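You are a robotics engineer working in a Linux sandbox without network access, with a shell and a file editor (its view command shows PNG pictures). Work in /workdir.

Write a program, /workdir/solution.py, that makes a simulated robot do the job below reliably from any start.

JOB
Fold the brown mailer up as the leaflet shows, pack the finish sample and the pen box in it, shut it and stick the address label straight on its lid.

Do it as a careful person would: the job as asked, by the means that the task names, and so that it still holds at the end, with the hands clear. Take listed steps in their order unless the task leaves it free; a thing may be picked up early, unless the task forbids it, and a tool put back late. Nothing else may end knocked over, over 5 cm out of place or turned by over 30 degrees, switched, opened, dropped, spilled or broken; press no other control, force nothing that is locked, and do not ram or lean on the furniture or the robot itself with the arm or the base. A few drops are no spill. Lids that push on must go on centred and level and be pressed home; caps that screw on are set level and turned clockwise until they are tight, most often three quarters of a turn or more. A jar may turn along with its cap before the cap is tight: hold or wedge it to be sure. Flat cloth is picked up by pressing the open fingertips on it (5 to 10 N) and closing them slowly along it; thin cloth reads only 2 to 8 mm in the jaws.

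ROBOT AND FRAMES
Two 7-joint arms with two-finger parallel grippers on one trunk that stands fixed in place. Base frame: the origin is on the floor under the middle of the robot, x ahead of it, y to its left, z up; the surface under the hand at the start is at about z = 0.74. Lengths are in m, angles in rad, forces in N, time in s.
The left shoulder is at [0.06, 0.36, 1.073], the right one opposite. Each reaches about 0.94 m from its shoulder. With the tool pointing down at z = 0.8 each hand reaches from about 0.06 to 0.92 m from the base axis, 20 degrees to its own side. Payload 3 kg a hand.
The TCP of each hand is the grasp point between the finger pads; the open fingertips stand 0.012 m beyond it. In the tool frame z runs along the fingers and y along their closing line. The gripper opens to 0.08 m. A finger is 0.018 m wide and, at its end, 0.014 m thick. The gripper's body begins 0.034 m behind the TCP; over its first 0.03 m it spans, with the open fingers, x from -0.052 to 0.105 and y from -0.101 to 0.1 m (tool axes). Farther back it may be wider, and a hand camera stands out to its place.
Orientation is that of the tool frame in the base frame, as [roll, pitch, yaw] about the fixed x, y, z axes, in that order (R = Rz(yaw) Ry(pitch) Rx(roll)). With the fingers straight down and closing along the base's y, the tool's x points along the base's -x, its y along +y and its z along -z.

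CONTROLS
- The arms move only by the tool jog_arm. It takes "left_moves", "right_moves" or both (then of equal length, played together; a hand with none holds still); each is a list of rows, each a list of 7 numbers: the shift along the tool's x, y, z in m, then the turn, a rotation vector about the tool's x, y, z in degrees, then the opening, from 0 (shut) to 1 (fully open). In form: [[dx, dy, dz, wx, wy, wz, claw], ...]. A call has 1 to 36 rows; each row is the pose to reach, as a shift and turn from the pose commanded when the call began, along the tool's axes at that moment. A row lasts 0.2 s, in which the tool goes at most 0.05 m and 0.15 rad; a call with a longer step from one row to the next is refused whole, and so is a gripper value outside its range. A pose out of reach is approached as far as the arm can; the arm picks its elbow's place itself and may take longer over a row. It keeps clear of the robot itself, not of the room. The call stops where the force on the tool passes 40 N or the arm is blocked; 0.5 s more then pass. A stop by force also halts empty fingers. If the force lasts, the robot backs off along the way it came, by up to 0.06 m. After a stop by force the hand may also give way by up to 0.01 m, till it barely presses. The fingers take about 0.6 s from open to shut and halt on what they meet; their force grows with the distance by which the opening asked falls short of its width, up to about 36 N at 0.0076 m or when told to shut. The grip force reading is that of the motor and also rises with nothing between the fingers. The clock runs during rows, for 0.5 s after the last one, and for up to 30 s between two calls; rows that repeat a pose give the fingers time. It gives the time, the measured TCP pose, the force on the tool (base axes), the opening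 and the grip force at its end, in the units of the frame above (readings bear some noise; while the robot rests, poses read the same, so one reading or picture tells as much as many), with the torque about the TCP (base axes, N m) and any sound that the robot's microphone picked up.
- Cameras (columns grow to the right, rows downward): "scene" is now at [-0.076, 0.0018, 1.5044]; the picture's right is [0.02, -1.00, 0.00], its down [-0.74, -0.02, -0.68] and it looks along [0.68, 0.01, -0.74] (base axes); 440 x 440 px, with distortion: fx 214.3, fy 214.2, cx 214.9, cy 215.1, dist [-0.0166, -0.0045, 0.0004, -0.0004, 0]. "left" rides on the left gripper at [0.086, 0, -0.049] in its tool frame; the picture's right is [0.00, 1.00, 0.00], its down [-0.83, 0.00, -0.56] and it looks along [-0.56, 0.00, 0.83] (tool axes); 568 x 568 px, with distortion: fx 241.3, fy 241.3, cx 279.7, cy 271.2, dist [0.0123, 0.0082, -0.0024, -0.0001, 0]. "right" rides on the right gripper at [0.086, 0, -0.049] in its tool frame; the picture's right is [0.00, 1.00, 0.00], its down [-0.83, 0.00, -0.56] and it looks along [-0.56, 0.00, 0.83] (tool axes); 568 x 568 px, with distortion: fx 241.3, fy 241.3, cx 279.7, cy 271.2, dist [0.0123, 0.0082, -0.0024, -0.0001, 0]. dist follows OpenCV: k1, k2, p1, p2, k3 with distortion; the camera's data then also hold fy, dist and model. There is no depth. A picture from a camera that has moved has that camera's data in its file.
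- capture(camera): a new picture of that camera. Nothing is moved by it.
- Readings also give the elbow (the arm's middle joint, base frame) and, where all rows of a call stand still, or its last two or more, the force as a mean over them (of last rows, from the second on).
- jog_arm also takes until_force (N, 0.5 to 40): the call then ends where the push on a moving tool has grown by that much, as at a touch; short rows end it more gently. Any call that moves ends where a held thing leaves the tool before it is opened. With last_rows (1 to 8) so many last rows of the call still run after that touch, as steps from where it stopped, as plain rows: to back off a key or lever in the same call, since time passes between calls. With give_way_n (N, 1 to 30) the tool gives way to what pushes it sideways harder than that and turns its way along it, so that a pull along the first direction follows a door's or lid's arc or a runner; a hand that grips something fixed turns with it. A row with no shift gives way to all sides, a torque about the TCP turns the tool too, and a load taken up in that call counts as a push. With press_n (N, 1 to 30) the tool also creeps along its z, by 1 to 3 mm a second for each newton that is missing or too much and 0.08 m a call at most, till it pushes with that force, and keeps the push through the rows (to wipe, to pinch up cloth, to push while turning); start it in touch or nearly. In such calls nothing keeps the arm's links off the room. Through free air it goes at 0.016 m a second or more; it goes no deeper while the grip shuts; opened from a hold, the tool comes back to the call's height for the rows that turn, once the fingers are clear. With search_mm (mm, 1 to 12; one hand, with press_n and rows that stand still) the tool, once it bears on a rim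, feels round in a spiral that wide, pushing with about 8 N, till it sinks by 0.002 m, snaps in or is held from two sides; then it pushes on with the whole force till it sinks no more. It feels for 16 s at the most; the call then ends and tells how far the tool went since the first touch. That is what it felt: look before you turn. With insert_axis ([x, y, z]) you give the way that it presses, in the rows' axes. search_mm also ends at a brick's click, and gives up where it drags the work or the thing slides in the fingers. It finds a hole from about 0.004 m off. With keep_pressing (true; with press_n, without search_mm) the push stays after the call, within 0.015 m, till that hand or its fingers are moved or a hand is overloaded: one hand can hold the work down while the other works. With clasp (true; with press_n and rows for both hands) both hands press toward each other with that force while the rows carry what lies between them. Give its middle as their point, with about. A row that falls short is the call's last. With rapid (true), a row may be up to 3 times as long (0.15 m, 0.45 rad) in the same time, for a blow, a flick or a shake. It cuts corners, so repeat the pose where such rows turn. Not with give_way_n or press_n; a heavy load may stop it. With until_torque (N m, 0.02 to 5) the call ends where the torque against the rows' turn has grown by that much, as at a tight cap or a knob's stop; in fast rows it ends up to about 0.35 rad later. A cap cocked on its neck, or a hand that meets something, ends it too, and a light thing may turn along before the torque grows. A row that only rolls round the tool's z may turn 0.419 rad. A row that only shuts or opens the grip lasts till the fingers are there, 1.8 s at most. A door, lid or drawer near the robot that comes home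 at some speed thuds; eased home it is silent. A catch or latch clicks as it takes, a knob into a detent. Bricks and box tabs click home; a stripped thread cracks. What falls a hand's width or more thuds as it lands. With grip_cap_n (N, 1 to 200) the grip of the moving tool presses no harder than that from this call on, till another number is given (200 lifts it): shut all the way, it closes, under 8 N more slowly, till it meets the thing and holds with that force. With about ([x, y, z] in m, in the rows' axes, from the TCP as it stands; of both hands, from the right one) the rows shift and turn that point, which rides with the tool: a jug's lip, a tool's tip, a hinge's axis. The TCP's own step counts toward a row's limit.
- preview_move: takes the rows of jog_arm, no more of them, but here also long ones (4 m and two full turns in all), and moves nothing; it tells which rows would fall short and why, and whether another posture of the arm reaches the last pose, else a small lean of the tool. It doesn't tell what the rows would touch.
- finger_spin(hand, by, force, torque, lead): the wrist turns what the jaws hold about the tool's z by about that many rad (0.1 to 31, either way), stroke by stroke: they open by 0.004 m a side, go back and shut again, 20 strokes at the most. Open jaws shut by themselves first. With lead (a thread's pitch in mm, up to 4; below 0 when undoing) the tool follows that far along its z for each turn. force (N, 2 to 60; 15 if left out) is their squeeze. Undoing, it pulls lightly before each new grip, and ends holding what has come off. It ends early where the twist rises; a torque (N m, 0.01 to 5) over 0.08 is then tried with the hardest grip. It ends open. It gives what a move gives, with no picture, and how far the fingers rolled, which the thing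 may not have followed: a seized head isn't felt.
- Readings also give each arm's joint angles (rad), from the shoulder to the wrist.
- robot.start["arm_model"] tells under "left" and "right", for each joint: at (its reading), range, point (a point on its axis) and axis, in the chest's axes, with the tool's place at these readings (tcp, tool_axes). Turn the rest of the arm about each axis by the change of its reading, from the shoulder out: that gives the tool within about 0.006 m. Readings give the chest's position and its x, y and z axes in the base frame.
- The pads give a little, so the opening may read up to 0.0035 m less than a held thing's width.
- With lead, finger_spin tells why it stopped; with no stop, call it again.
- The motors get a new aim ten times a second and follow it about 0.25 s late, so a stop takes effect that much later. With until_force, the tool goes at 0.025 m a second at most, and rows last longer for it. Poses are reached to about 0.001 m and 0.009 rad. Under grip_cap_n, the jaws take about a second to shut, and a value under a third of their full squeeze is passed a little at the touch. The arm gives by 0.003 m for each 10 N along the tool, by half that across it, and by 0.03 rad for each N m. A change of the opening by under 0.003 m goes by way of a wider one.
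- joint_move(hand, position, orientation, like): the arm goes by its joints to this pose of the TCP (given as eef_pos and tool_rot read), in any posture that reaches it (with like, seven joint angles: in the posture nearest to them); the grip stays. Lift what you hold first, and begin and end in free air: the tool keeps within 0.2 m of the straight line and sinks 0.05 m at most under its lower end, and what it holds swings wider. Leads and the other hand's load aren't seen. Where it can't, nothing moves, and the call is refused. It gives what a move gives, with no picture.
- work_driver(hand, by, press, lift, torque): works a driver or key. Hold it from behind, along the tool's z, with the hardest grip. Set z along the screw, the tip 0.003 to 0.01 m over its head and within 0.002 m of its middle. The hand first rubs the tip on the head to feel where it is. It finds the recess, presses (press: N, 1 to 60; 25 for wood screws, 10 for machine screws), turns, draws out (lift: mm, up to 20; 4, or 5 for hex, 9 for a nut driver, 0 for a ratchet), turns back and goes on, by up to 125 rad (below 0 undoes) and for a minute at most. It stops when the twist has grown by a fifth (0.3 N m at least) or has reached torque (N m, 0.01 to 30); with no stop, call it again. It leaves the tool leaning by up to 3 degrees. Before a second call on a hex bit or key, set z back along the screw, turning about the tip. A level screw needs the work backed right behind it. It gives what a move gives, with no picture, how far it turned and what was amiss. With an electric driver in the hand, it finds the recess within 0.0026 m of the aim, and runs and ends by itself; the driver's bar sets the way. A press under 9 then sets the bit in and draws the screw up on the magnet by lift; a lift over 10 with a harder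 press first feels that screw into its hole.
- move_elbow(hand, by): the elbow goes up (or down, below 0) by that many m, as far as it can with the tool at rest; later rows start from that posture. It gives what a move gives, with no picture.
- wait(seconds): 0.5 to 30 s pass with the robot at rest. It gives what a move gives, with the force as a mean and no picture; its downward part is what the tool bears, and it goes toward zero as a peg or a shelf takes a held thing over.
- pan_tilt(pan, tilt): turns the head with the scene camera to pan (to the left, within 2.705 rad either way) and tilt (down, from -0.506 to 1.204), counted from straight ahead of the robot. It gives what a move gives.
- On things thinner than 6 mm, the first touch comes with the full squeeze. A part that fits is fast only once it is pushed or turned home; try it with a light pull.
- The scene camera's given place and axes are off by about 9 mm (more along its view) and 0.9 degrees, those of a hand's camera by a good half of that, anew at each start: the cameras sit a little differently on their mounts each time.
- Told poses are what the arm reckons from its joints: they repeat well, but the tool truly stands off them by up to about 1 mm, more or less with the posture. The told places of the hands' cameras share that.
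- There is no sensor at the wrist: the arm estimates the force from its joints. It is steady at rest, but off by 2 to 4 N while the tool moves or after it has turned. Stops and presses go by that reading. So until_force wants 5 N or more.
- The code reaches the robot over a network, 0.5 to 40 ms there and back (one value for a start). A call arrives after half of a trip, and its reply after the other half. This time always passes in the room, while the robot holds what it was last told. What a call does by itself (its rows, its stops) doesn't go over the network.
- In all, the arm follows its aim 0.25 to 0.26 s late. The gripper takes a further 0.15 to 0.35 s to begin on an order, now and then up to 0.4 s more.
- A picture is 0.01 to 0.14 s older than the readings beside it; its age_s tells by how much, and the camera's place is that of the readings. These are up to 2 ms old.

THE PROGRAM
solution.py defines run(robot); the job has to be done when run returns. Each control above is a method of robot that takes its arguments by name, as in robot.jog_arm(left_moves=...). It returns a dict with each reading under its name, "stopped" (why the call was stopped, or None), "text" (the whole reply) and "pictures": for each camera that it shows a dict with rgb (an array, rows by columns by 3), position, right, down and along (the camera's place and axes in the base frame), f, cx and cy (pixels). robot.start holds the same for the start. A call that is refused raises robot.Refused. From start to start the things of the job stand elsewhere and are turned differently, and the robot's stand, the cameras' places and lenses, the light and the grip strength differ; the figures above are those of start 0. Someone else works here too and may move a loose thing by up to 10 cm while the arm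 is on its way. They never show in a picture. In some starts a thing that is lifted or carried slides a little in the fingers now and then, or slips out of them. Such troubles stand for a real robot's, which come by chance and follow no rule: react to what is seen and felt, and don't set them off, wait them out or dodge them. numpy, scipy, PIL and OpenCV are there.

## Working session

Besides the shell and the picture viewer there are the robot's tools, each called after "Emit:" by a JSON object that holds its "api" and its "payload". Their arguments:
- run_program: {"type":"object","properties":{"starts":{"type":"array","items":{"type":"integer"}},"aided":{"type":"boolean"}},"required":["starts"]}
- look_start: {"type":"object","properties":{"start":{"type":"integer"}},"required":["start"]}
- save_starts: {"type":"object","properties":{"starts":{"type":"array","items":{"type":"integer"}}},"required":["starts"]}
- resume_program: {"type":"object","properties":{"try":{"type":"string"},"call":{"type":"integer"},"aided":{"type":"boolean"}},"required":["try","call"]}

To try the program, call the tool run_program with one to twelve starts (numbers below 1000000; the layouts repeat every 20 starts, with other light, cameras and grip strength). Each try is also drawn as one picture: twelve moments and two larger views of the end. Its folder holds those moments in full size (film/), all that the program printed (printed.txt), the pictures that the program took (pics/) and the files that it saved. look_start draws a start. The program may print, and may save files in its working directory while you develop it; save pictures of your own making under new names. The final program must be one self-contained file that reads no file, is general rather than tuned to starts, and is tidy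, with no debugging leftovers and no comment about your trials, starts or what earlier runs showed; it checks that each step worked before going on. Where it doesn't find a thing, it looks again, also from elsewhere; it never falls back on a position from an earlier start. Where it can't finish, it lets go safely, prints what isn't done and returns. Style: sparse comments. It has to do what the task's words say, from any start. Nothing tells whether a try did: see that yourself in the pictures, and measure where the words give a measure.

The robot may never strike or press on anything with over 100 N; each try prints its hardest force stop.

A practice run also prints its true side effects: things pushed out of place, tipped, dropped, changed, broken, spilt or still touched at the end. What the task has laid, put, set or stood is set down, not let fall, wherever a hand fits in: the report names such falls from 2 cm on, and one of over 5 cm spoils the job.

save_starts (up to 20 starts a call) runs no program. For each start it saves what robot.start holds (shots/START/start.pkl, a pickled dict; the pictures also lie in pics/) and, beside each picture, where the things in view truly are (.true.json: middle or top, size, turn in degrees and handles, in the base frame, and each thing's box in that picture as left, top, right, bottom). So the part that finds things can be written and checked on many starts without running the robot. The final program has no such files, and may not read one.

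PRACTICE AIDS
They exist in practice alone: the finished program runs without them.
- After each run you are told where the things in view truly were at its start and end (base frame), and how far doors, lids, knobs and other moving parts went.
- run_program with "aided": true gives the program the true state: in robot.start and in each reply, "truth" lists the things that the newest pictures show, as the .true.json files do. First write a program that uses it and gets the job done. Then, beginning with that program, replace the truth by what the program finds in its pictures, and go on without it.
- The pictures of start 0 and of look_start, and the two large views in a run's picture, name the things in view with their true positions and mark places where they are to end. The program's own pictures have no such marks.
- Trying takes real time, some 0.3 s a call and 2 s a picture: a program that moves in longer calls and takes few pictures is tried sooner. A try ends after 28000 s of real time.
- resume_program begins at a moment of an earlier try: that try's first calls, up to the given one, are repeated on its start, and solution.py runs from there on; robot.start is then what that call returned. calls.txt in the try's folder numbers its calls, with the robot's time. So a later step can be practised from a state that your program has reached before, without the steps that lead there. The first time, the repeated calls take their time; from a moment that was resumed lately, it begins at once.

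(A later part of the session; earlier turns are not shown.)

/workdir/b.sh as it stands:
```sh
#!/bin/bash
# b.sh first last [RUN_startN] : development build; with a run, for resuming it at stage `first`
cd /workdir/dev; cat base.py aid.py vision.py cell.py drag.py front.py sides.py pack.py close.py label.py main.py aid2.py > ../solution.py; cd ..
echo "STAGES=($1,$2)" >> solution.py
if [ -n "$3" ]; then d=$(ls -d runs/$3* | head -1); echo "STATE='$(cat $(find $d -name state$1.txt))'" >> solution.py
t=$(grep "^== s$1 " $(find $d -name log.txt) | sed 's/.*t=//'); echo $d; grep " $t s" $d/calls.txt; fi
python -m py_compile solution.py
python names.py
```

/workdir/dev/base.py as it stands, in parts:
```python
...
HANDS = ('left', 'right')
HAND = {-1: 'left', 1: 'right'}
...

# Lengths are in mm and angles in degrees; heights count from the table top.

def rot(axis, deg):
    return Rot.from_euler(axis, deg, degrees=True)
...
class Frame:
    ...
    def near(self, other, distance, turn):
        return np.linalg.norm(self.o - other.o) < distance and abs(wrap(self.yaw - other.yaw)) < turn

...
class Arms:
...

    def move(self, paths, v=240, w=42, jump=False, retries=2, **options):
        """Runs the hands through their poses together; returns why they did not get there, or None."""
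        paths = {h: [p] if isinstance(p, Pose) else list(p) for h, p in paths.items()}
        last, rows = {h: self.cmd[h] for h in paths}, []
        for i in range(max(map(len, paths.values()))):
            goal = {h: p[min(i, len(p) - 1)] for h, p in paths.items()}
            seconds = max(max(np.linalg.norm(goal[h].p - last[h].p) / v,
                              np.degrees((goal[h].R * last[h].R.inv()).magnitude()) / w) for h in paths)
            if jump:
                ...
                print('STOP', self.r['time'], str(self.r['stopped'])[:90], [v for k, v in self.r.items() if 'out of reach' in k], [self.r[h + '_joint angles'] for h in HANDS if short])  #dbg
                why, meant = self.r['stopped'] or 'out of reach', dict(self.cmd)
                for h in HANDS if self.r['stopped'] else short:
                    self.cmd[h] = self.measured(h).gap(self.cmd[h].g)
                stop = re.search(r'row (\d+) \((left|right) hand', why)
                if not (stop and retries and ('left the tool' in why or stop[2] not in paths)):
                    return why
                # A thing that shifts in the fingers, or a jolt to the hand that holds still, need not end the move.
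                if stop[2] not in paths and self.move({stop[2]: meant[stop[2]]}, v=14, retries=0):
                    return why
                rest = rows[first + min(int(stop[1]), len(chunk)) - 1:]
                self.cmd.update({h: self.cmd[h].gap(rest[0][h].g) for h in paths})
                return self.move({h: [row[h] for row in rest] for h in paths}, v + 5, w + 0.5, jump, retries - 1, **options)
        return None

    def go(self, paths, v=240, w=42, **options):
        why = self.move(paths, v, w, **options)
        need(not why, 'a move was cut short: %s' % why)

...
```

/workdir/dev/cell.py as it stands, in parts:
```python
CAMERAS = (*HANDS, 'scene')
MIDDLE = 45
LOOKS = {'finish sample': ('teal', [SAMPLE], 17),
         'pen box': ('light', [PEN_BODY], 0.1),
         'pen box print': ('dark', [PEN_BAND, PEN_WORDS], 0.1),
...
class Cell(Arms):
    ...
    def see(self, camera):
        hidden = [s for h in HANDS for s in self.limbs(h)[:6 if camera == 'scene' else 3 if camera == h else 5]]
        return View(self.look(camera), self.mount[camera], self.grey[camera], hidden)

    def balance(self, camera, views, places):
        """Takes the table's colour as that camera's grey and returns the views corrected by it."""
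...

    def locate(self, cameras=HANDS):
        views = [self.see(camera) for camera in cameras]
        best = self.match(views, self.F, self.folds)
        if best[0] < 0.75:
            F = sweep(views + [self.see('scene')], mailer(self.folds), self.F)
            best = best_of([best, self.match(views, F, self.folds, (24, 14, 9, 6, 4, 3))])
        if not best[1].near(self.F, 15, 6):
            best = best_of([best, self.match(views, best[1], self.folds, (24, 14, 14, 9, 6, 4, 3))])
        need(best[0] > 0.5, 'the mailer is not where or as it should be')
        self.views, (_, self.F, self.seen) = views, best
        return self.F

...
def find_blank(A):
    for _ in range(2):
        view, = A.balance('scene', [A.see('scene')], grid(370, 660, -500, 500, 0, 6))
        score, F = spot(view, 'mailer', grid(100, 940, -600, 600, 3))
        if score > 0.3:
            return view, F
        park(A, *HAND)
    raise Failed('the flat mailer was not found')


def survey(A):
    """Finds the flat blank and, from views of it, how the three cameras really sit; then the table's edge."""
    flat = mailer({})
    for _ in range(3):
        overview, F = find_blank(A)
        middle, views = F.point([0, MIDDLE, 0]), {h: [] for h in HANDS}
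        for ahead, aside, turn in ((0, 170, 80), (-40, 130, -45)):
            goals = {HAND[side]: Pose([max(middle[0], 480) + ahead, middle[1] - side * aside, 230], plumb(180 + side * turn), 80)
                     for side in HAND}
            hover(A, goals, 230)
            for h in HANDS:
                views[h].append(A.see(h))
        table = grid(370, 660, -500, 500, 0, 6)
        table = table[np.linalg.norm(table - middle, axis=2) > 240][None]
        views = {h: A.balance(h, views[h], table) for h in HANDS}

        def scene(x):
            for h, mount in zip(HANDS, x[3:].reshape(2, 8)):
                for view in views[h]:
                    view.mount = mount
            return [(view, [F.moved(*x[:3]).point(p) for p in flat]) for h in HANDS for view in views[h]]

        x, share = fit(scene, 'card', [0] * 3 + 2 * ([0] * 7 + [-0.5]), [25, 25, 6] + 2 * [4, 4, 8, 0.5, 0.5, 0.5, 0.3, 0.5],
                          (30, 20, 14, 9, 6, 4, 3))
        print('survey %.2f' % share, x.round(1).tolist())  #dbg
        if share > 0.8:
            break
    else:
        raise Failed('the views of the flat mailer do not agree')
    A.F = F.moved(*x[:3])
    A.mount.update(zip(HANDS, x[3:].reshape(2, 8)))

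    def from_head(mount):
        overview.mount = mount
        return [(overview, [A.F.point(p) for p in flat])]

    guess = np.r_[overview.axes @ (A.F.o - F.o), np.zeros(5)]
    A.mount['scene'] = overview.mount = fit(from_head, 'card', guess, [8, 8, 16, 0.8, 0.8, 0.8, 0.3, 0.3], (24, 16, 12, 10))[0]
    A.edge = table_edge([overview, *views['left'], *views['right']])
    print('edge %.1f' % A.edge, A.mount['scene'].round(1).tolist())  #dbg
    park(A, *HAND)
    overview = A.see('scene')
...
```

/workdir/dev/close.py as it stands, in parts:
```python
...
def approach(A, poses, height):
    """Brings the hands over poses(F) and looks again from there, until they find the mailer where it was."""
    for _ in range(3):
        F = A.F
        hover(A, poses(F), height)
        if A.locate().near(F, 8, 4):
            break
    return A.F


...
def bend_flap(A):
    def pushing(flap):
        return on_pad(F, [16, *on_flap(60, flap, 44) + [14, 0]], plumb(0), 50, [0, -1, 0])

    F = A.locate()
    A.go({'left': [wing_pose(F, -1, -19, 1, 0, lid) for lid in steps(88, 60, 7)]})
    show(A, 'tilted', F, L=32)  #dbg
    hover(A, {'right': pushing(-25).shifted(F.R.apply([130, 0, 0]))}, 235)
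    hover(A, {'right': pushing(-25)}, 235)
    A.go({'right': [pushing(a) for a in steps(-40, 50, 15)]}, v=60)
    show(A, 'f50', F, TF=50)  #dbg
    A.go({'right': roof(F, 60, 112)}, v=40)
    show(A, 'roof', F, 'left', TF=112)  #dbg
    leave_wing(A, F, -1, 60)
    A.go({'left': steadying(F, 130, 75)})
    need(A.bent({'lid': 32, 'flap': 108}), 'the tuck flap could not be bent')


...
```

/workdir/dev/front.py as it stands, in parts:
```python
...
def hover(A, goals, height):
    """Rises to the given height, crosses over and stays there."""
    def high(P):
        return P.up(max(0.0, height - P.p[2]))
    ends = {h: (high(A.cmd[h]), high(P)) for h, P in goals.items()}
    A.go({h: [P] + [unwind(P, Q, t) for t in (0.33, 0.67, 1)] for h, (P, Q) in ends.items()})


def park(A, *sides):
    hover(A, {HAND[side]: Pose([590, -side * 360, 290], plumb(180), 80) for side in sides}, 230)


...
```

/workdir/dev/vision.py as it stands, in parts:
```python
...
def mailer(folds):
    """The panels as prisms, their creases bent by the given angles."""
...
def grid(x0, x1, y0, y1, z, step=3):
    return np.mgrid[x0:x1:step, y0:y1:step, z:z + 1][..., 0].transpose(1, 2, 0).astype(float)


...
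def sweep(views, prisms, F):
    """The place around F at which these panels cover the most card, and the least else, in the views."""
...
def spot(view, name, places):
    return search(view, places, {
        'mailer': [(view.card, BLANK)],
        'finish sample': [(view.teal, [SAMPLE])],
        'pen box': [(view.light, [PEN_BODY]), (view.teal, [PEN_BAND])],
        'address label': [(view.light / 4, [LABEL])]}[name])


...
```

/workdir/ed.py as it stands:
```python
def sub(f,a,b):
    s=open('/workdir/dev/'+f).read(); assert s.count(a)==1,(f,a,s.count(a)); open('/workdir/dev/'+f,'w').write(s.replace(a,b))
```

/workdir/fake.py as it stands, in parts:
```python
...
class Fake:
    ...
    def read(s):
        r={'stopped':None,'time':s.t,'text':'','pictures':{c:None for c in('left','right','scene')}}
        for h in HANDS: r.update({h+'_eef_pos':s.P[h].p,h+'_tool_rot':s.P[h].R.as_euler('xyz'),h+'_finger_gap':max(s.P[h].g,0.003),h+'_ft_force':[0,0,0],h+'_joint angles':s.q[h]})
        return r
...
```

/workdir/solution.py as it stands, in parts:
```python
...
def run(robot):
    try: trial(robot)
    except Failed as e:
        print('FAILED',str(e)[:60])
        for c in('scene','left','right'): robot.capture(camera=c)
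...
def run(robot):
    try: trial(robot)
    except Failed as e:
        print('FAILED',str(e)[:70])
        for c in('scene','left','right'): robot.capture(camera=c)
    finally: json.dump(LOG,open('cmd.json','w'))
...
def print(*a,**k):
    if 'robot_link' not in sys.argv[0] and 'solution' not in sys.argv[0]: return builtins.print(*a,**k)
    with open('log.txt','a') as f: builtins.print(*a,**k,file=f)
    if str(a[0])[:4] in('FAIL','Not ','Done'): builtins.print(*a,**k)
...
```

```bash
cd /workdir && cat > /tmp/e.py <<'EOF'
from ed import sub
sub('base.py', "jump=False, retries=2,", "jump=False, retries=4,")
sub('base.py', "meant[stop[2]]}, v=14, retries=0)", "meant[stop[2]]}, v=14, retries=retries)")
sub('close.py', """        hover(A, poses(F), height)
        if A.locate().near(F, 8, 4):""", """        hover(A, poses(F), height)
        if A.locate(list(poses(F))).near(F, 8, 4):""")
sub('close.py', """    F = A.locate()
    A.go({'left': [wing_pose""", """    F = A.locate(['right'])
    A.go({'left': [wing_pose""")
sub('cell.py', """    def locate(self, cameras=HANDS):
""", '''    def locate(self, cameras=HANDS):
        """Finds the mailer near where it was or else, with the head's camera as well, farther off."""
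''')
sub('cell.py', """            F = sweep(views + [self.see('scene')], mailer(self.folds), self.F)
""", """            views.append(self.see('scene'))
            F = sweep(views, mailer(self.folds), self.F)
""")
sub('cell.py', """    for _ in range(2):
        view, = A.balance('scene', [A.see('scene')], grid(370, 660, -500, 500, 0, 6))
        score, F = spot(view, 'mailer', grid(100, 940, -600, 600, 3))
        if score > 0.3:
            return view, F
""", """    for camera in ('scene', 'scene', *HANDS):
        view, = A.balance(camera, [A.see(camera)], TABLE_TOP)
        score, F = spot(view, 'mailer', grid(100, 940, -600, 600, 3))
        if score > 0.3:
            return F
""")
sub('cell.py', "        overview, F = find_blank(A)\n", "        F = find_blank(A)\n")
sub('cell.py', """        table = grid(370, 660, -500, 500, 0, 6)
        table = table[np.linalg.norm(table - middle, axis=2) > 240][None]
""", """        table = TABLE_TOP[np.linalg.norm(TABLE_TOP - middle, axis=2) > 240][None]
""")
sub('cell.py', "MIDDLE = 45\n", "MIDDLE = 45\nTABLE_TOP = grid(370, 660, -500, 500, 0, 6)\n")
sub('cell.py', """    A.mount.update(zip(HANDS, x[3:].reshape(2, 8)))
""", """    A.mount.update(zip(HANDS, x[3:].reshape(2, 8)))
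    park(A, *HAND)
    overview = A.see('scene')
""")
sub('cell.py', """  #dbg
    park(A, *HAND)
    overview = A.see('scene')
""", "  #dbg\n")
EOF
PYTHONPATH=. python /tmp/e.py && ./b.sh 0 0 && grep -h "^edge" runs/110_*/log.txt | head -6
```

```text
edge 345.4 [11.8, -19.2, -2.4, 0.3, -0.0, -0.4, -0.1, -0.7]
edge 344.4 [-3.5, -0.5, -1.6, -0.3, -0.4, -1.1, -0.0, -0.6]
edge 295.5 [1.3, 1.4, 15.3, 0.1, -0.2, 0.6, 0.0, -0.5]
edge 295.8 [4.8, -10.9, -4.4, -0.4, -0.2, -0.1, -0.1, -0.6]
edge 294.6 [10.0, 2.8, 16.5, 0.8, -0.0, -0.5, 0.1, -0.4]
edge 244.7 [11.5, 6.3, -2.7, 0.8, 0.0, 0.7, 0.0, -0.5]
```

Emit:
{"api": "run_program", "payload": {"starts": [3100,3142,3163,3226,315], "aided": true}}

```text
start 3100: the program ran to its end; ended at 12 s after 9 calls; force stops 0; side effects: none; picture: runs/112_start3100/film.png
truly, at the start (base frame, m): brown mailer middle [0.529, 0.032, 0.741], turned -169.0 degrees; finish sample middle [0.499, 0.256, 0.748], turned -172.0 degrees; brown mailer inside top [0.53, 0.028, 0.743], turned -169.0 degrees; pen box middle [0.533, 0.404, 0.748], turned 164.0 degrees; address label middle [0.674, -0.309, 0.815], turned -107.0 degrees; label feeder middle [0.715, -0.322, 0.777], turned -107.0 degrees; brown mailer tuck flap middle [0.576, -0.199, 0.741], turned to -0.0 degrees (shut 90.0, open 0.0); brown mailer front wall middle [0.513, 0.111, 0.741], turned to 0.0 degrees (shut 90.0, open 0.0); brown mailer right front ear middle [0.413, 0.09, 0.741], turned to -0.0 degrees (shut 90.0, open 0.0); brown mailer lid middle [0.561, -0.125, 0.741], turned to -0.0 degrees (shut 90.0, open 0.0); brown mailer left lid wing middle [0.653, -0.106, 0.741], turned to 0.0 degrees (shut 90.0, open 0.0); brown mailer left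 front ear middle [0.614, 0.131, 0.741], turned to -0.0 degrees (shut 90.0, open 0.0); brown mailer right lid wing middle [0.47, -0.144, 0.741], turned to 0.0 degrees (shut 90.0, open 0.0); brown mailer back wall middle [0.546, -0.047, 0.741], turned to -0.0 degrees (shut 90.0, open 0.0); brown mailer left back ear middle [0.646, -0.025, 0.741], turned to 0.0 degrees (shut 90.0, open 0.0); brown mailer right outer wall middle [0.419, 0.01, 0.741], turned to -0.0 degrees (shut 90.0, open 0.0)
truly, at the end (base frame, m): brown mailer middle [0.529, 0.032, 0.741], turned -169.0 degrees; finish sample middle [0.499, 0.256, 0.748], turned -172.0 degrees; brown mailer inside top [0.53, 0.028, 0.743], turned -169.0 degrees; pen box middle [0.533, 0.404, 0.748], turned 164.0 degrees; address label middle [0.674, -0.309, 0.815], turned -107.0 degrees; label feeder middle [0.715, -0.322, 0.777], turned -107.0 degrees; brown mailer tuck flap middle [0.576, -0.199, 0.741], turned to -0.0 degrees (shut 90.0, open 0.0); brown mailer left front ear middle [0.614, 0.131, 0.741], turned to -0.0 degrees (shut 90.0, open 0.0); brown mailer lid middle [0.561, -0.125, 0.741], turned to -0.0 degrees (shut 90.0, open 0.0); brown mailer right lid wing middle [0.47, -0.144, 0.741], turned to 0.0 degrees (shut 90.0, open 0.0); brown mailer front wall middle [0.513, 0.111, 0.741], turned to 0.0 degrees (shut 90.0, open 0.0); brown mailer left lid wing middle [0.653, -0.106, 0.741], turned to 0.0 degrees (shut 90.0, open 0.0); brown mailer left outer wall middle [0.64, 0.055, 0.741], turned to -0.0 degrees (shut 90.0, open 0.0); brown mailer left wall top middle [0.672, 0.061, 0.741], turned to -0.0 degrees (shut 90.0, open 0.0); brown mailer left inner wall middle [0.704, 0.068, 0.741], turned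 to -0.0 degrees (shut 90.0, open 0.0); brown mailer back wall middle [0.546, -0.047, 0.741], turned to -0.0 degrees (shut 90.0, open 0.0)
truly, parts that move: brown mailer tuck flap turns from 90 (shut) to 0 (open) degrees: -0 at the start, -0 to -0 on the way, -0 at the end; brown mailer front wall turns from 90 (shut) to 0 (open) degrees: 0 at the start, 0 to 0 on the way, 0 at the end; brown mailer right front ear turns from 90 (shut) to 0 (open) degrees: -0 at the start, -0 to -0 on the way, -0 at the end; brown mailer lid turns from 90 (shut) to 0 (open) degrees: -0 at the start, -0 to -0 on the way, -0 at the end; brown mailer left lid wing turns from 90 (shut) to 0 (open) degrees: 0 at the start, 0 to 0 on the way, 0 at the end; brown mailer left front ear turns from 90 (shut) to 0 (open) degrees: -0 at the start, -0 to -0 on the way, -0 at the end; brown mailer right lid wing turns from 90 (shut) to 0 (open) degrees: 0 at the start, 0 to 0 on the way, 0 at the end; brown mailer back wall turns from 90 (shut) to 0 (open) degrees: -0 at the start, -0 to -0 on the way, -0 at the end

start 3142: the program ran to its end; ended at 14 s after 9 calls; force stops 0; side effects: none; picture: runs/112_start3142/film.png
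truly, at the start (base frame, m): brown mailer middle [0.436, -0.181, 0.741], turned -116.0 degrees; finish sample middle [0.485, 0.192, 0.748], turned -87.0 degrees; brown mailer inside top [0.44, -0.183, 0.743], turned -116.0 degrees; pen box middle [0.6, 0.127, 0.748], turned -115.0 degrees; address label middle [0.422, -0.505, 0.815], turned -90.0 degrees; brown mailer right wall top middle [0.372, -0.312, 0.741], turned to -0.0 degrees (shut 90.0, open 0.0); brown mailer right back ear middle [0.463, -0.308, 0.741], turned to 0.0 degrees (shut 90.0, open 0.0); brown mailer right outer wall middle [0.387, -0.282, 0.741], turned to -0.0 degrees (shut 90.0, open 0.0); brown mailer right inner wall middle [0.358, -0.341, 0.741], turned to -0.0 degrees (shut 90.0, open 0.0); brown mailer right lid wing middle [0.54, -0.336, 0.741], turned to 0.0 degrees (shut 90.0, open 0.0); label feeder middle [0.465, -0.505, 0.777], turned -90.0 degrees; brown mailer right front ear middle [0.32, -0.238, 0.741], turned to -0.0 degrees (shut 90.0, open 0.0); brown mailer back wall middle [0.509, -0.217, 0.741], turned to -0.0 degrees (shut 90.0, open 0.0); brown mailer lid middle [0.581, -0.252, 0.741], turned to -0.0 degrees (shut 90.0, open 0.0); brown mailer front wall middle [0.364, -0.145, 0.741], turned to 0.0 degrees (shut 90.0, open 0.0); brown mailer tuck flap middle [0.648, -0.285, 0.741], turned to -0.0 degrees (shut 90.0, open 0.0)
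truly, at the end (base frame, m): brown mailer middle [0.436, -0.181, 0.741], turned -116.0 degrees; finish sample middle [0.485, 0.192, 0.748], turned -87.0 degrees; brown mailer inside top [0.44, -0.183, 0.743], turned -116.0 degrees; pen box middle [0.6, 0.127, 0.748], turned -115.0 degrees; address label middle [0.422, -0.505, 0.815], turned -90.0 degrees; brown mailer right lid wing middle [0.54, -0.336, 0.741], turned to 0.0 degrees (shut 90.0, open 0.0); brown mailer tuck flap middle [0.648, -0.285, 0.741], turned to -0.0 degrees (shut 90.0, open 0.0); brown mailer lid middle [0.581, -0.252, 0.741], turned to -0.0 degrees (shut 90.0, open 0.0); label feeder middle [0.465, -0.505, 0.777], turned -90.0 degrees; brown mailer right back ear middle [0.463, -0.308, 0.741], turned to 0.0 degrees (shut 90.0, open 0.0); brown mailer back wall middle [0.509, -0.217, 0.741], turned to -0.0 degrees (shut 90.0, open 0.0); brown mailer left lid wing middle [0.622, -0.168, 0.741], turned to 0.0 degrees (shut 90.0, open 0.0); brown mailer right outer wall middle [0.387, -0.282, 0.741], turned to -0.0 degrees (shut 90.0, open 0.0); brown mailer right wall top middle [0.372, -0.312, 0.741], turned to -0.0 degrees (shut 90.0, open 0.0); brown mailer right inner wall middle [0.358, -0.341, 0.741], turned to -0.0 degrees (shut 90.0, open 0.0); brown mailer left back ear middle [0.553, -0.124, 0.741], turned to 0.0 degrees (shut 90.0, open 0.0)
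truly, parts that move: brown mailer right wall top turns from 90 (shut) to 0 (open) degrees: -0 at the start, -0 to -0 on the way, -0 at the end; brown mailer right back ear turns from 90 (shut) to 0 (open) degrees: 0 at the start, 0 to 0 on the way, 0 at the end; brown mailer right outer wall turns from 90 (shut) to 0 (open) degrees: -0 at the start, -0 to -0 on the way, -0 at the end; brown mailer right inner wall turns from 90 (shut) to 0 (open) degrees: -0 at the start, -0 to -0 on the way, -0 at the end; brown mailer right lid wing turns from 90 (shut) to 0 (open) degrees: 0 at the start, 0 to 0 on the way, 0 at the end; brown mailer right front ear turns from 90 (shut) to 0 (open) degrees: -0 at the start, -0 to -0 on the way, -0 at the end; brown mailer back wall turns from 90 (shut) to 0 (open) degrees: -0 at the start, -0 to -0 on the way, -0 at the end; brown mailer lid turns from 90 (shut) to 0 (open) degrees: -0 at the start, -0 to -0 on the way, -0 at the end

start 3163: the program ran to its end; ended at 13 s after 9 calls; force stops 0; side effects: none; picture: runs/112_start3163/film.png
truly, at the start (base frame, m): brown mailer middle [0.578, 0.047, 0.741], turned 73.0 degrees; finish sample middle [0.655, 0.292, 0.748], turned -96.0 degrees; brown mailer inside top [0.574, 0.048, 0.743], turned 73.0 degrees; pen box middle [0.418, 0.286, 0.748], turned -141.0 degrees; address label middle [0.437, -0.309, 0.815], turned -84.0 degrees; brown mailer right inner wall middle [0.63, 0.217, 0.741], turned to -0.0 degrees (shut 90.0, open 0.0); brown mailer right wall top middle [0.62, 0.187, 0.741], turned to -0.0 degrees (shut 90.0, open 0.0); brown mailer right outer wall middle [0.611, 0.155, 0.741], turned to -0.0 degrees (shut 90.0, open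 0.0); brown mailer right back ear middle [0.532, 0.168, 0.741], turned to 0.0 degrees (shut 90.0, open 0.0); brown mailer right front ear middle [0.684, 0.122, 0.741], turned to -0.0 degrees (shut 90.0, open 0.0); brown mailer right lid wing middle [0.451, 0.183, 0.741], turned to 0.0 degrees (shut 90.0, open 0.0); label feeder middle [0.48, -0.305, 0.777], turned -84.0 degrees; brown mailer left inner wall middle [0.526, -0.123, 0.741], turned to -0.0 degrees (shut 90.0, open 0.0); brown mailer back wall middle [0.5, 0.071, 0.741], turned to -0.0 degrees (shut 90.0, open 0.0); brown mailer left wall top middle [0.536, -0.092, 0.741], turned to -0.0 degrees (shut 90.0, open 0.0); brown mailer left front ear middle [0.624, -0.074, 0.741], turned to -0.0 degrees (shut 90.0, open 0.0)
truly, at the end (base frame, m): brown mailer middle [0.578, 0.047, 0.741], turned 73.0 degrees; finish sample middle [0.655, 0.292, 0.748], turned -96.0 degrees; brown mailer inside top [0.574, 0.048, 0.743], turned 73.0 degrees; pen box middle [0.418, 0.286, 0.748], turned -141.0 degrees; address label middle [0.437, -0.309, 0.815], turned -84.0 degrees; label feeder middle [0.48, -0.305, 0.777], turned -84.0 degrees; brown mailer right inner wall middle [0.63, 0.217, 0.741], turned to -0.0 degrees (shut 90.0, open 0.0); brown mailer right wall top middle [0.62, 0.187, 0.741], turned to -0.0 degrees (shut 90.0, open 0.0); brown mailer right back ear middle [0.532, 0.168, 0.741], turned to 0.0 degrees (shut 90.0, open 0.0); brown mailer right outer wall middle [0.611, 0.155, 0.741], turned to -0.0 degrees (shut 90.0, open 0.0); brown mailer right lid wing middle [0.451, 0.183, 0.741], turned to 0.0 degrees (shut 90.0, open 0.0); brown mailer left inner wall middle [0.526, -0.123, 0.741], turned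 to -0.0 degrees (shut 90.0, open 0.0); brown mailer right front ear middle [0.684, 0.122, 0.741], turned to -0.0 degrees (shut 90.0, open 0.0); brown mailer left wall top middle [0.536, -0.092, 0.741], turned to -0.0 degrees (shut 90.0, open 0.0); brown mailer left front ear middle [0.624, -0.074, 0.741], turned to -0.0 degrees (shut 90.0, open 0.0); brown mailer left outer wall middle [0.545, -0.061, 0.741], turned to -0.0 degrees (shut 90.0, open 0.0)
truly, parts that move: brown mailer right inner wall turns from 90 (shut) to 0 (open) degrees: -0 at the start, -0 to -0 on the way, -0 at the end; brown mailer right wall top turns from 90 (shut) to 0 (open) degrees: -0 at the start, -0 to -0 on the way, -0 at the end; brown mailer right outer wall turns from 90 (shut) to 0 (open) degrees: -0 at the start, -0 to -0 on the way, -0 at the end; brown mailer right back ear turns from 90 (shut) to 0 (open) degrees: 0 at the start, 0 to 0 on the way, 0 at the end; brown mailer right front ear turns from 90 (shut) to 0 (open) degrees: -0 at the start, -0 to -0 on the way, -0 at the end; brown mailer right lid wing turns from 90 (shut) to 0 (open) degrees: 0 at the start, 0 to 0 on the way, 0 at the end; brown mailer left inner wall turns from 90 (shut) to 0 (open) degrees: -0 at the start, -0 to -0 on the way, -0 at the end; brown mailer back wall turns from 90 (shut) to 0 (open) degrees: -0 at the start, -0 to -0 on the way, -0 at the end

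start 3226: the program ran to its end; ended at 13 s after 9 calls; force stops 0; side effects: none; picture: runs/112_start3226/film.png
truly, at the start (base frame, m): brown mailer middle [0.382, -0.158, 0.741], turned -93.0 degrees; finish sample middle [0.531, 0.253, 0.748], turned -62.0 degrees; brown mailer inside top [0.386, -0.158, 0.743], turned -93.0 degrees; pen box middle [0.521, 0.059, 0.748], turned -102.0 degrees; address label middle [0.568, -0.471, 0.815], turned -55.0 degrees; label feeder middle [0.604, -0.446, 0.777], turned -55.0 degrees; brown mailer left inner wall middle [0.39, 0.02, 0.741], turned to -0.0 degrees (shut 90.0, open 0.0); brown mailer left wall top middle [0.389, -0.012, 0.741], turned to -0.0 degrees (shut 90.0, open 0.0); brown mailer left back ear middle [0.467, -0.059, 0.741], turned to 0.0 degrees (shut 90.0, open 0.0); brown mailer left outer wall middle [0.388, -0.045, 0.741], turned to -0.0 degrees (shut 90.0, open 0.0); brown mailer left lid wing middle [0.547, -0.072, 0.741], turned to 0.0 degrees (shut 90.0, open 0.0); brown mailer right lid wing middle [0.539, -0.259, 0.741], turned to 0.0 degrees (shut 90.0, open 0.0); brown mailer right back ear middle [0.457, -0.264, 0.741], turned to 0.0 degrees (shut 90.0, open 0.0); brown mailer left front ear middle [0.308, -0.052, 0.741], turned to -0.0 degrees (shut 90.0, open 0.0); brown mailer back wall middle [0.464, -0.162, 0.741], turned to -0.0 degrees (shut 90.0, open 0.0); brown mailer right inner wall middle [0.374, -0.336, 0.741], turned to -0.0 degrees (shut 90.0, open 0.0)
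truly, at the end (base frame, m): brown mailer middle [0.382, -0.158, 0.741], turned -93.0 degrees; finish sample middle [0.531, 0.253, 0.748], turned -62.0 degrees; brown mailer inside top [0.386, -0.158, 0.743], turned -93.0 degrees; pen box middle [0.521, 0.059, 0.748], turned -102.0 degrees; address label middle [0.568, -0.471, 0.815], turned -55.0 degrees; label feeder middle [0.604, -0.446, 0.777], turned -55.0 degrees; brown mailer right lid wing middle [0.539, -0.259, 0.741], turned to 0.0 degrees (shut 90.0, open 0.0); brown mailer right back ear middle [0.457, -0.264, 0.741], turned to 0.0 degrees (shut 90.0, open 0.0); brown mailer tuck flap middle [0.618, -0.169, 0.741], turned to -0.0 degrees (shut 90.0, open 0.0); brown mailer lid middle [0.543, -0.165, 0.741], turned to -0.0 degrees (shut 90.0, open 0.0); brown mailer right inner wall middle [0.374, -0.336, 0.741], turned to -0.0 degrees (shut 90.0, open 0.0); brown mailer right wall top middle [0.376, -0.304, 0.741], turned to -0.0 degrees (shut 90.0, open 0.0); brown mailer right outer wall middle [0.377, -0.271, 0.741], turned to -0.0 degrees (shut 90.0, open 0.0); brown mailer back wall middle [0.464, -0.162, 0.741], turned to -0.0 degrees (shut 90.0, open 0.0); painted swatch middle [0.865, 0.37, 0.749], turned -109.0 degrees; leaflet middle [0.778, -0.068, 0.873], turned -88.0 degrees
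truly, parts that move: brown mailer left inner wall turns from 90 (shut) to 0 (open) degrees: -0 at the start, -0 to -0 on the way, -0 at the end; brown mailer left wall top turns from 90 (shut) to 0 (open) degrees: -0 at the start, -0 to -0 on the way, -0 at the end; brown mailer left back ear turns from 90 (shut) to 0 (open) degrees: 0 at the start, 0 to 0 on the way, 0 at the end; brown mailer left outer wall turns from 90 (shut) to 0 (open) degrees: -0 at the start, -0 to -0 on the way, -0 at the end; brown mailer left lid wing turns from 90 (shut) to 0 (open) degrees: 0 at the start, 0 to 0 on the way, 0 at the end; brown mailer right lid wing turns from 90 (shut) to 0 (open) degrees: 0 at the start, 0 to 0 on the way, 0 at the end; brown mailer right back ear turns from 90 (shut) to 0 (open) degrees: 0 at the start, 0 to 0 on the way, 0 at the end; brown mailer left front ear turns from 90 (shut) to 0 (open) degrees: -0 at the start, -0 to -0 on the way, -0 at the end

start 315: the program ran to its end; ended at 13 s after 9 calls; force stops 0; side effects: none; picture: runs/112_start315/film.png
truly, at the start (base frame, m): brown mailer middle [0.503, 0.001, 0.741], turned 60.0 degrees; finish sample middle [0.521, 0.348, 0.748], turned 60.0 degrees; brown mailer inside top [0.5, 0.003, 0.743], turned 60.0 degrees; pen box middle [0.739, 0.063, 0.748], turned -72.0 degrees; address label middle [0.499, -0.349, 0.815], turned -97.0 degrees; label feeder middle [0.541, -0.354, 0.777], turned -97.0 degrees; brown mailer left front ear middle [0.521, -0.127, 0.741], turned to -0.0 degrees (shut 90.0, open 0.0); brown mailer front wall middle [0.573, -0.039, 0.741], turned to 0.0 degrees (shut 90.0, open 0.0); brown mailer left wall top middle [0.431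, -0.125, 0.741], turned to -0.0 degrees (shut 90.0, open 0.0); brown mailer left inner wall middle [0.415, -0.153, 0.741], turned to -0.0 degrees (shut 90.0, open 0.0); brown mailer left outer wall middle [0.447, -0.097, 0.741], turned to -0.0 degrees (shut 90.0, open 0.0); leaflet middle [0.902, -0.076, 0.873], turned -94.0 degrees; brown mailer right inner wall middle [0.592, 0.155, 0.741], turned to -0.0 degrees (shut 90.0, open 0.0); brown mailer right back ear middle [0.485, 0.13, 0.741], turned to 0.0 degrees (shut 90.0, open 0.0); brown mailer right lid wing middle [0.411, 0.162, 0.741], turned to 0.0 degrees (shut 90.0, open 0.0); brown mailer right wall top middle [0.576, 0.128, 0.741], turned to -0.0 degrees (shut 90.0, open 0.0)
truly, at the end (base frame, m): brown mailer middle [0.503, 0.001, 0.741], turned 60.0 degrees; finish sample middle [0.521, 0.348, 0.748], turned 60.0 degrees; brown mailer inside top [0.5, 0.003, 0.743], turned 60.0 degrees; pen box middle [0.739, 0.063, 0.748], turned -72.0 degrees; address label middle [0.499, -0.349, 0.815], turned -97.0 degrees; label feeder middle [0.541, -0.354, 0.777], turned -97.0 degrees; brown mailer right inner wall middle [0.592, 0.155, 0.741], turned to -0.0 degrees (shut 90.0, open 0.0); brown mailer right wall top middle [0.576, 0.128, 0.741], turned to -0.0 degrees (shut 90.0, open 0.0); brown mailer left front ear middle [0.521, -0.127, 0.741], turned to -0.0 degrees (shut 90.0, open 0.0); brown mailer right back ear middle [0.485, 0.13, 0.741], turned to 0.0 degrees (shut 90.0, open 0.0); brown mailer right outer wall middle [0.56, 0.099, 0.741], turned to -0.0 degrees (shut 90.0, open 0.0); brown mailer right lid wing middle [0.411, 0.162, 0.741], turned to 0.0 degrees (shut 90.0, open 0.0); brown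 mailer left inner wall middle [0.415, -0.153, 0.741], turned to -0.0 degrees (shut 90.0, open 0.0); brown mailer left wall top middle [0.431, -0.125, 0.741], turned to -0.0 degrees (shut 90.0, open 0.0); brown mailer left outer wall middle [0.447, -0.097, 0.741], turned to -0.0 degrees (shut 90.0, open 0.0); brown mailer right front ear middle [0.623, 0.05, 0.741], turned to -0.0 degrees (shut 90.0, open 0.0)
truly, parts that move: brown mailer left front ear turns from 90 (shut) to 0 (open) degrees: -0 at the start, -0 to -0 on the way, -0 at the end; brown mailer front wall turns from 90 (shut) to 0 (open) degrees: 0 at the start, 0 to 0 on the way, 0 at the end; brown mailer left wall top turns from 90 (shut) to 0 (open) degrees: -0 at the start, -0 to -0 on the way, -0 at the end; brown mailer left inner wall turns from 90 (shut) to 0 (open) degrees: -0 at the start, -0 to -0 on the way, -0 at the end; brown mailer left outer wall turns from 90 (shut) to 0 (open) degrees: -0 at the start, -0 to -0 on the way, -0 at the end; brown mailer right inner wall turns from 90 (shut) to 0 (open) degrees: -0 at the start, -0 to -0 on the way, -0 at the end; brown mailer right back ear turns from 90 (shut) to 0 (open) degrees: 0 at the start, 0 to 0 on the way, 0 at the end; brown mailer right lid wing turns from 90 (shut) to 0 (open) degrees: 0 at the start, 0 to 0 on the way, 0 at the end
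```

```bash
cd /workdir && for s in 3100 3142 3163 3226 315; do grep -h "^edge\|^fin(" runs/{110,105}_start$s/log.txt 2>/dev/null | tr '\n' ' '; echo; grep -h "^edge\|^fin(" runs/112_start$s/log.txt | tr '\n' ' '; echo; done
cat > final.py <<'EOF'
"""builds the tidy solution.py from dev/"""
import re,subprocess
PARTS=[('base',None),('vision','Vision'),('cell','Finding things'),('drag','Sliding the flat blank'),('front','Front and back wall'),
       ('sides','Side walls'),('pack','Packing'),('close','Shutting the lid'),('label','Labelling'),('main','The job')]
out=open('dev/head.txt').read()
for name,title in PARTS:
    body=''.join(l for l in open(f'dev/{name}.py') if not l.rstrip().endswith('#dbg')).strip('\n')
    out+=(f'\n\n\n# {title}\n\n' if title else '')+body
open('solution.py','w').write(re.sub(r'\n{4,}','\n\n\n',out)+'\n')
subprocess.run('python -m py_compile solution.py; python names.py; python -m pyflakes solution.py 2>&1 | head; wc solution.py',shell=True)
EOF
cat > dev/head.txt <<'EOF'
"""Folds the mailer, packs the finish sample and the pen box, shuts the lid and sticks the address label on it.

Lengths are in mm and angles in degrees; heights count from the table top. A is the work cell, h a hand, side -1 for
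left and 1 for right, P and Q are tool poses, R a rotation, g a finger gap, and other capitals are frames on the table.
"""
EOF
cat > /tmp/e.py <<'EOF'
from ed import sub
sub('base.py', "# Lengths are in mm and angles in degrees; heights count from the table top.\n\n", "")
EOF
PYTHONPATH=. python /tmp/e.py; python final.py; cat names.py | head -30; awk 'length>130' solution.py | wc -l;  awk 'length>120' solution.py | wc -l
```

```text
edge 345.4 [11.8, -19.2, -2.4, 0.3, -0.0, -0.4, -0.1, -0.7] fin(495 255 -174) pen(534 405 162) add(672 -307 -108) 
edge 345.4 [11.5, -19.1, -1.6, 0.3, -0.0, -0.4, -0.1, -0.7] fin(492 252 -174) pen(534 405 162) add(672 -307 -108) 
edge 295.5 [1.3, 1.4, 15.3, 0.1, -0.2, 0.6, 0.0, -0.5] fin(478 189 -90) pen(601 129 -114) add(423 -505 -90) 
edge 295.3 [1.5, 0.6, 14.9, 0.2, -0.2, 0.6, 0.1, -0.5] fin(478 189 -90) pen(598 129 -114) add(423 -505 -90) 
edge 295.8 [4.8, -10.9, -4.4, -0.4, -0.2, -0.1, -0.1, -0.6] fin(646 291 -102) pen(418 285 -138) add(438 -310 -84) 
edge 295.9 [4.9, -11.1, -4.3, -0.4, -0.2, -0.1, -0.1, -0.6] fin(646 291 -102) pen(418 285 -138) add(438 -310 -84) 
edge 244.8 [14.0, 8.1, -5.1, 0.1, -0.5, 0.0, 0.0, -0.5] fin(526 252 -72) pen(520 60 -102) add(570 -469 -60) 
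edge 243.9 [14.8, 7.8, -5.4, 0.2, -0.4, 0.0, 0.0, -0.5] fin(525 252 -72) pen(522 60 -102) add(567 -469 -60) 
edge 345.4 [2.0, -5.7, 2.2, 0.1, -0.8, -0.5, -0.1, -0.6] fin(516 339 -120) pen(735 60 -72) add(498 -346 -96) 
edge 345.6 [1.4, -6.3, 3.7, 0.2, -0.9, -0.6, -0.1, -0.6] fin(516 339 -120) pen(735 60 -72) add(498 -346 -96) 
python3.13: No module named pyflakes
 1542  8693 65523 solution.py
import ast,builtins,sys
t=ast.parse(open(sys.argv[1] if len(sys.argv)>1 else 'solution.py').read())
d=set(dir(builtins))
for n in ast.walk(t):
    if isinstance(n,(ast.FunctionDef,ast.ClassDef)): d.add(n.name)
    elif isinstance(n,ast.Name) and not isinstance(n.ctx,ast.Load): d.add(n.id)
    elif isinstance(n,ast.arg): d.add(n.arg)
    elif isinstance(n,ast.alias): d.add(n.asname or n.name)
    elif isinstance(n,ast.ExceptHandler): d.add(n.name)
u={n.id for n in ast.walk(t) if isinstance(n,ast.Name)}-d
if u: print('UNDEFINED',u)
5
26
```

```bash
cd /workdir && cat > unused.py <<'EOF'
import ast,re,builtins
s=open('solution.py').read(); t=ast.parse(s)
loads={n.id for n in ast.walk(t) if isinstance(n,ast.Name) and isinstance(n.ctx,ast.Load)}|{n.attr for n in ast.walk(t) if isinstance(n,ast.Attribute) and isinstance(n.ctx,ast.Load)}
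top=[]
for n in t.body:
    if isinstance(n,(ast.FunctionDef,ast.ClassDef)): top.append(n.name)
    elif isinstance(n,ast.Assign): top+=[x.id for g in n.targets for x in ast.walk(g) if isinstance(x,ast.Name)]
    elif isinstance(n,(ast.Import,ast.ImportFrom)): top+=[a.asname or a.name for a in n.names]
print('twice',[x for x in set(top) if top.count(x)>1])
print('unused',[x for x in top if x not in loads],[n.name for n in ast.walk(t) if isinstance(n,ast.FunctionDef) and n.name not in loads and n.name[0]!='_'],{n.attr for n in ast.walk(t) if isinstance(n,ast.Attribute) and n.attr not in loads})
for f in [n for n in t.body if isinstance(n,ast.FunctionDef)]+[m for n in t.body if isinstance(n,ast.ClassDef) for m in n.body if isinstance(m,ast.FunctionDef)]:
    L={n.id for n in ast.walk(f) if isinstance(n,ast.Name) and isinstance(n.ctx,ast.Load)}
    S={n.id for n in ast.walk(f) if isinstance(n,ast.Name) and not isinstance(n.ctx,ast.Load)}|{n.arg for n in ast.walk(f) if isinstance(n,ast.arg)}|{n.name for n in ast.walk(f) if isinstance(n,(ast.FunctionDef,ast.ExceptHandler)) and n is not f}
    if S-L-{'_','self',None}: print(f.name,'unused',S-L-{'_','self',None})
    if L-S-set(top)-set(dir(builtins)): print(f.name,'UNDEFINED',L-S-set(top)-set(dir(builtins)))
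    if S&set(top): print(f.name,'shadows',S&set(top))
print(len(re.findall(r'^\s*("""|# )',s,re.M)),'comments', re.findall(r'.*print\(.*',s))
EOF
python unused.py; awk 'length>125 {print NR": "$0}' solution.py
```

```text
twice []
unused ['run'] ['run'] {'dark'}
102 comments ["            print('Not done: %s (%s).' % (', '.join(name for name, _ in JOB[done:]), trouble))", "    print('Done: the mailer is folded, packed, shut and labelled.')"]
127:             for turn, point in zip(Rot.from_rotvec((model['axis'] * (q - model['at'])[:, None])[::-1]), model['point'][::-1]):
269:         rgb = cv2.undistort(np.asarray(picture['rgb'], np.float32), self.K, np.array(picture.get('dist', np.zeros(5)), float))
284:         q = ((points - self.eye) @ self.axes.T - self.mount[:3]) @ Rot.from_rotvec(self.mount[3:6], degrees=True).as_matrix().T
370:             step = -np.linalg.solve(J.T * weight @ J + np.diag(spread ** -2.0), J.T * weight @ miss[seen] + (x - guess) / spread ** 2)
386:         total, share = (cv2.filter2D(image, -1, mask / mask.sum(), borderType=cv2.BORDER_CONSTANT) for image in (plan, known))
413:     return F.moved(*differential_evolution(loss, [(-130, 130), (-130, 130), (-40, 40)], maxiter=20, popsize=6, seed=0, polish=False).x)
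542:             goals = {HAND[side]: Pose([max(middle[0], 480) + ahead, middle[1] - side * aside, 230], plumb(180 + side * turn), 80)
572:     A.mount['scene'] = overview.mount = fit(from_head, 'card', guess, [8, 8, 16, 0.8, 0.8, 0.8, 0.3, 0.3], (24, 16, 12, 10))[0]
603:         share, found = best_of(A.outline(view, name, near.moved(along, 0), 29, tilt) for along in (0, -20, 20) for tilt in (-14, 14))
610:     """Brings a hand over the thing and returns its place and height; looks around where it is not at the last known place."""
655:     way = [Frame(*here.toward(there, t).o[:2], here.toward(there, t * t).yaw).moved(0, -MIDDLE) for t in np.linspace(0, 1, 9)]
969:     A.folds.update({name + SIDE[side]: 90 for name in ('outer', 'ridge', 'inner', 'front ear', 'back ear')}, back=87, front=86)
1082:     """Lays the pen box across the sample, to go into the box as one, and returns the sample's place; `aside` is clear of the work."""
1089:             A.places['finish sample'] = transfer(A, S.pose([0, 0, 6], plumb(0), 80), spare.pose([0, 0, 6.5], plumb(0)), 53) and spare
1095:         A.places['pen box'] = transfer(A, pen.pose([0, 0, top - 11], plumb(0), 60), seat.pose([0, 0, 24], plumb(0)), 25) and seat
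1101:     near, far = (np.nan_to_num(view.at(view.teal, S.point(grid(x, x + 12, -15, 15, 0) + [0, 0, top]))).mean() for x in (12, -28))
1126:     if not (bring(60, P) and bring(150, unwind(P, beside, 0.5), beside) and abs(slide(A)) < 7 and bring(100, at(-190, -15, 62))):
```

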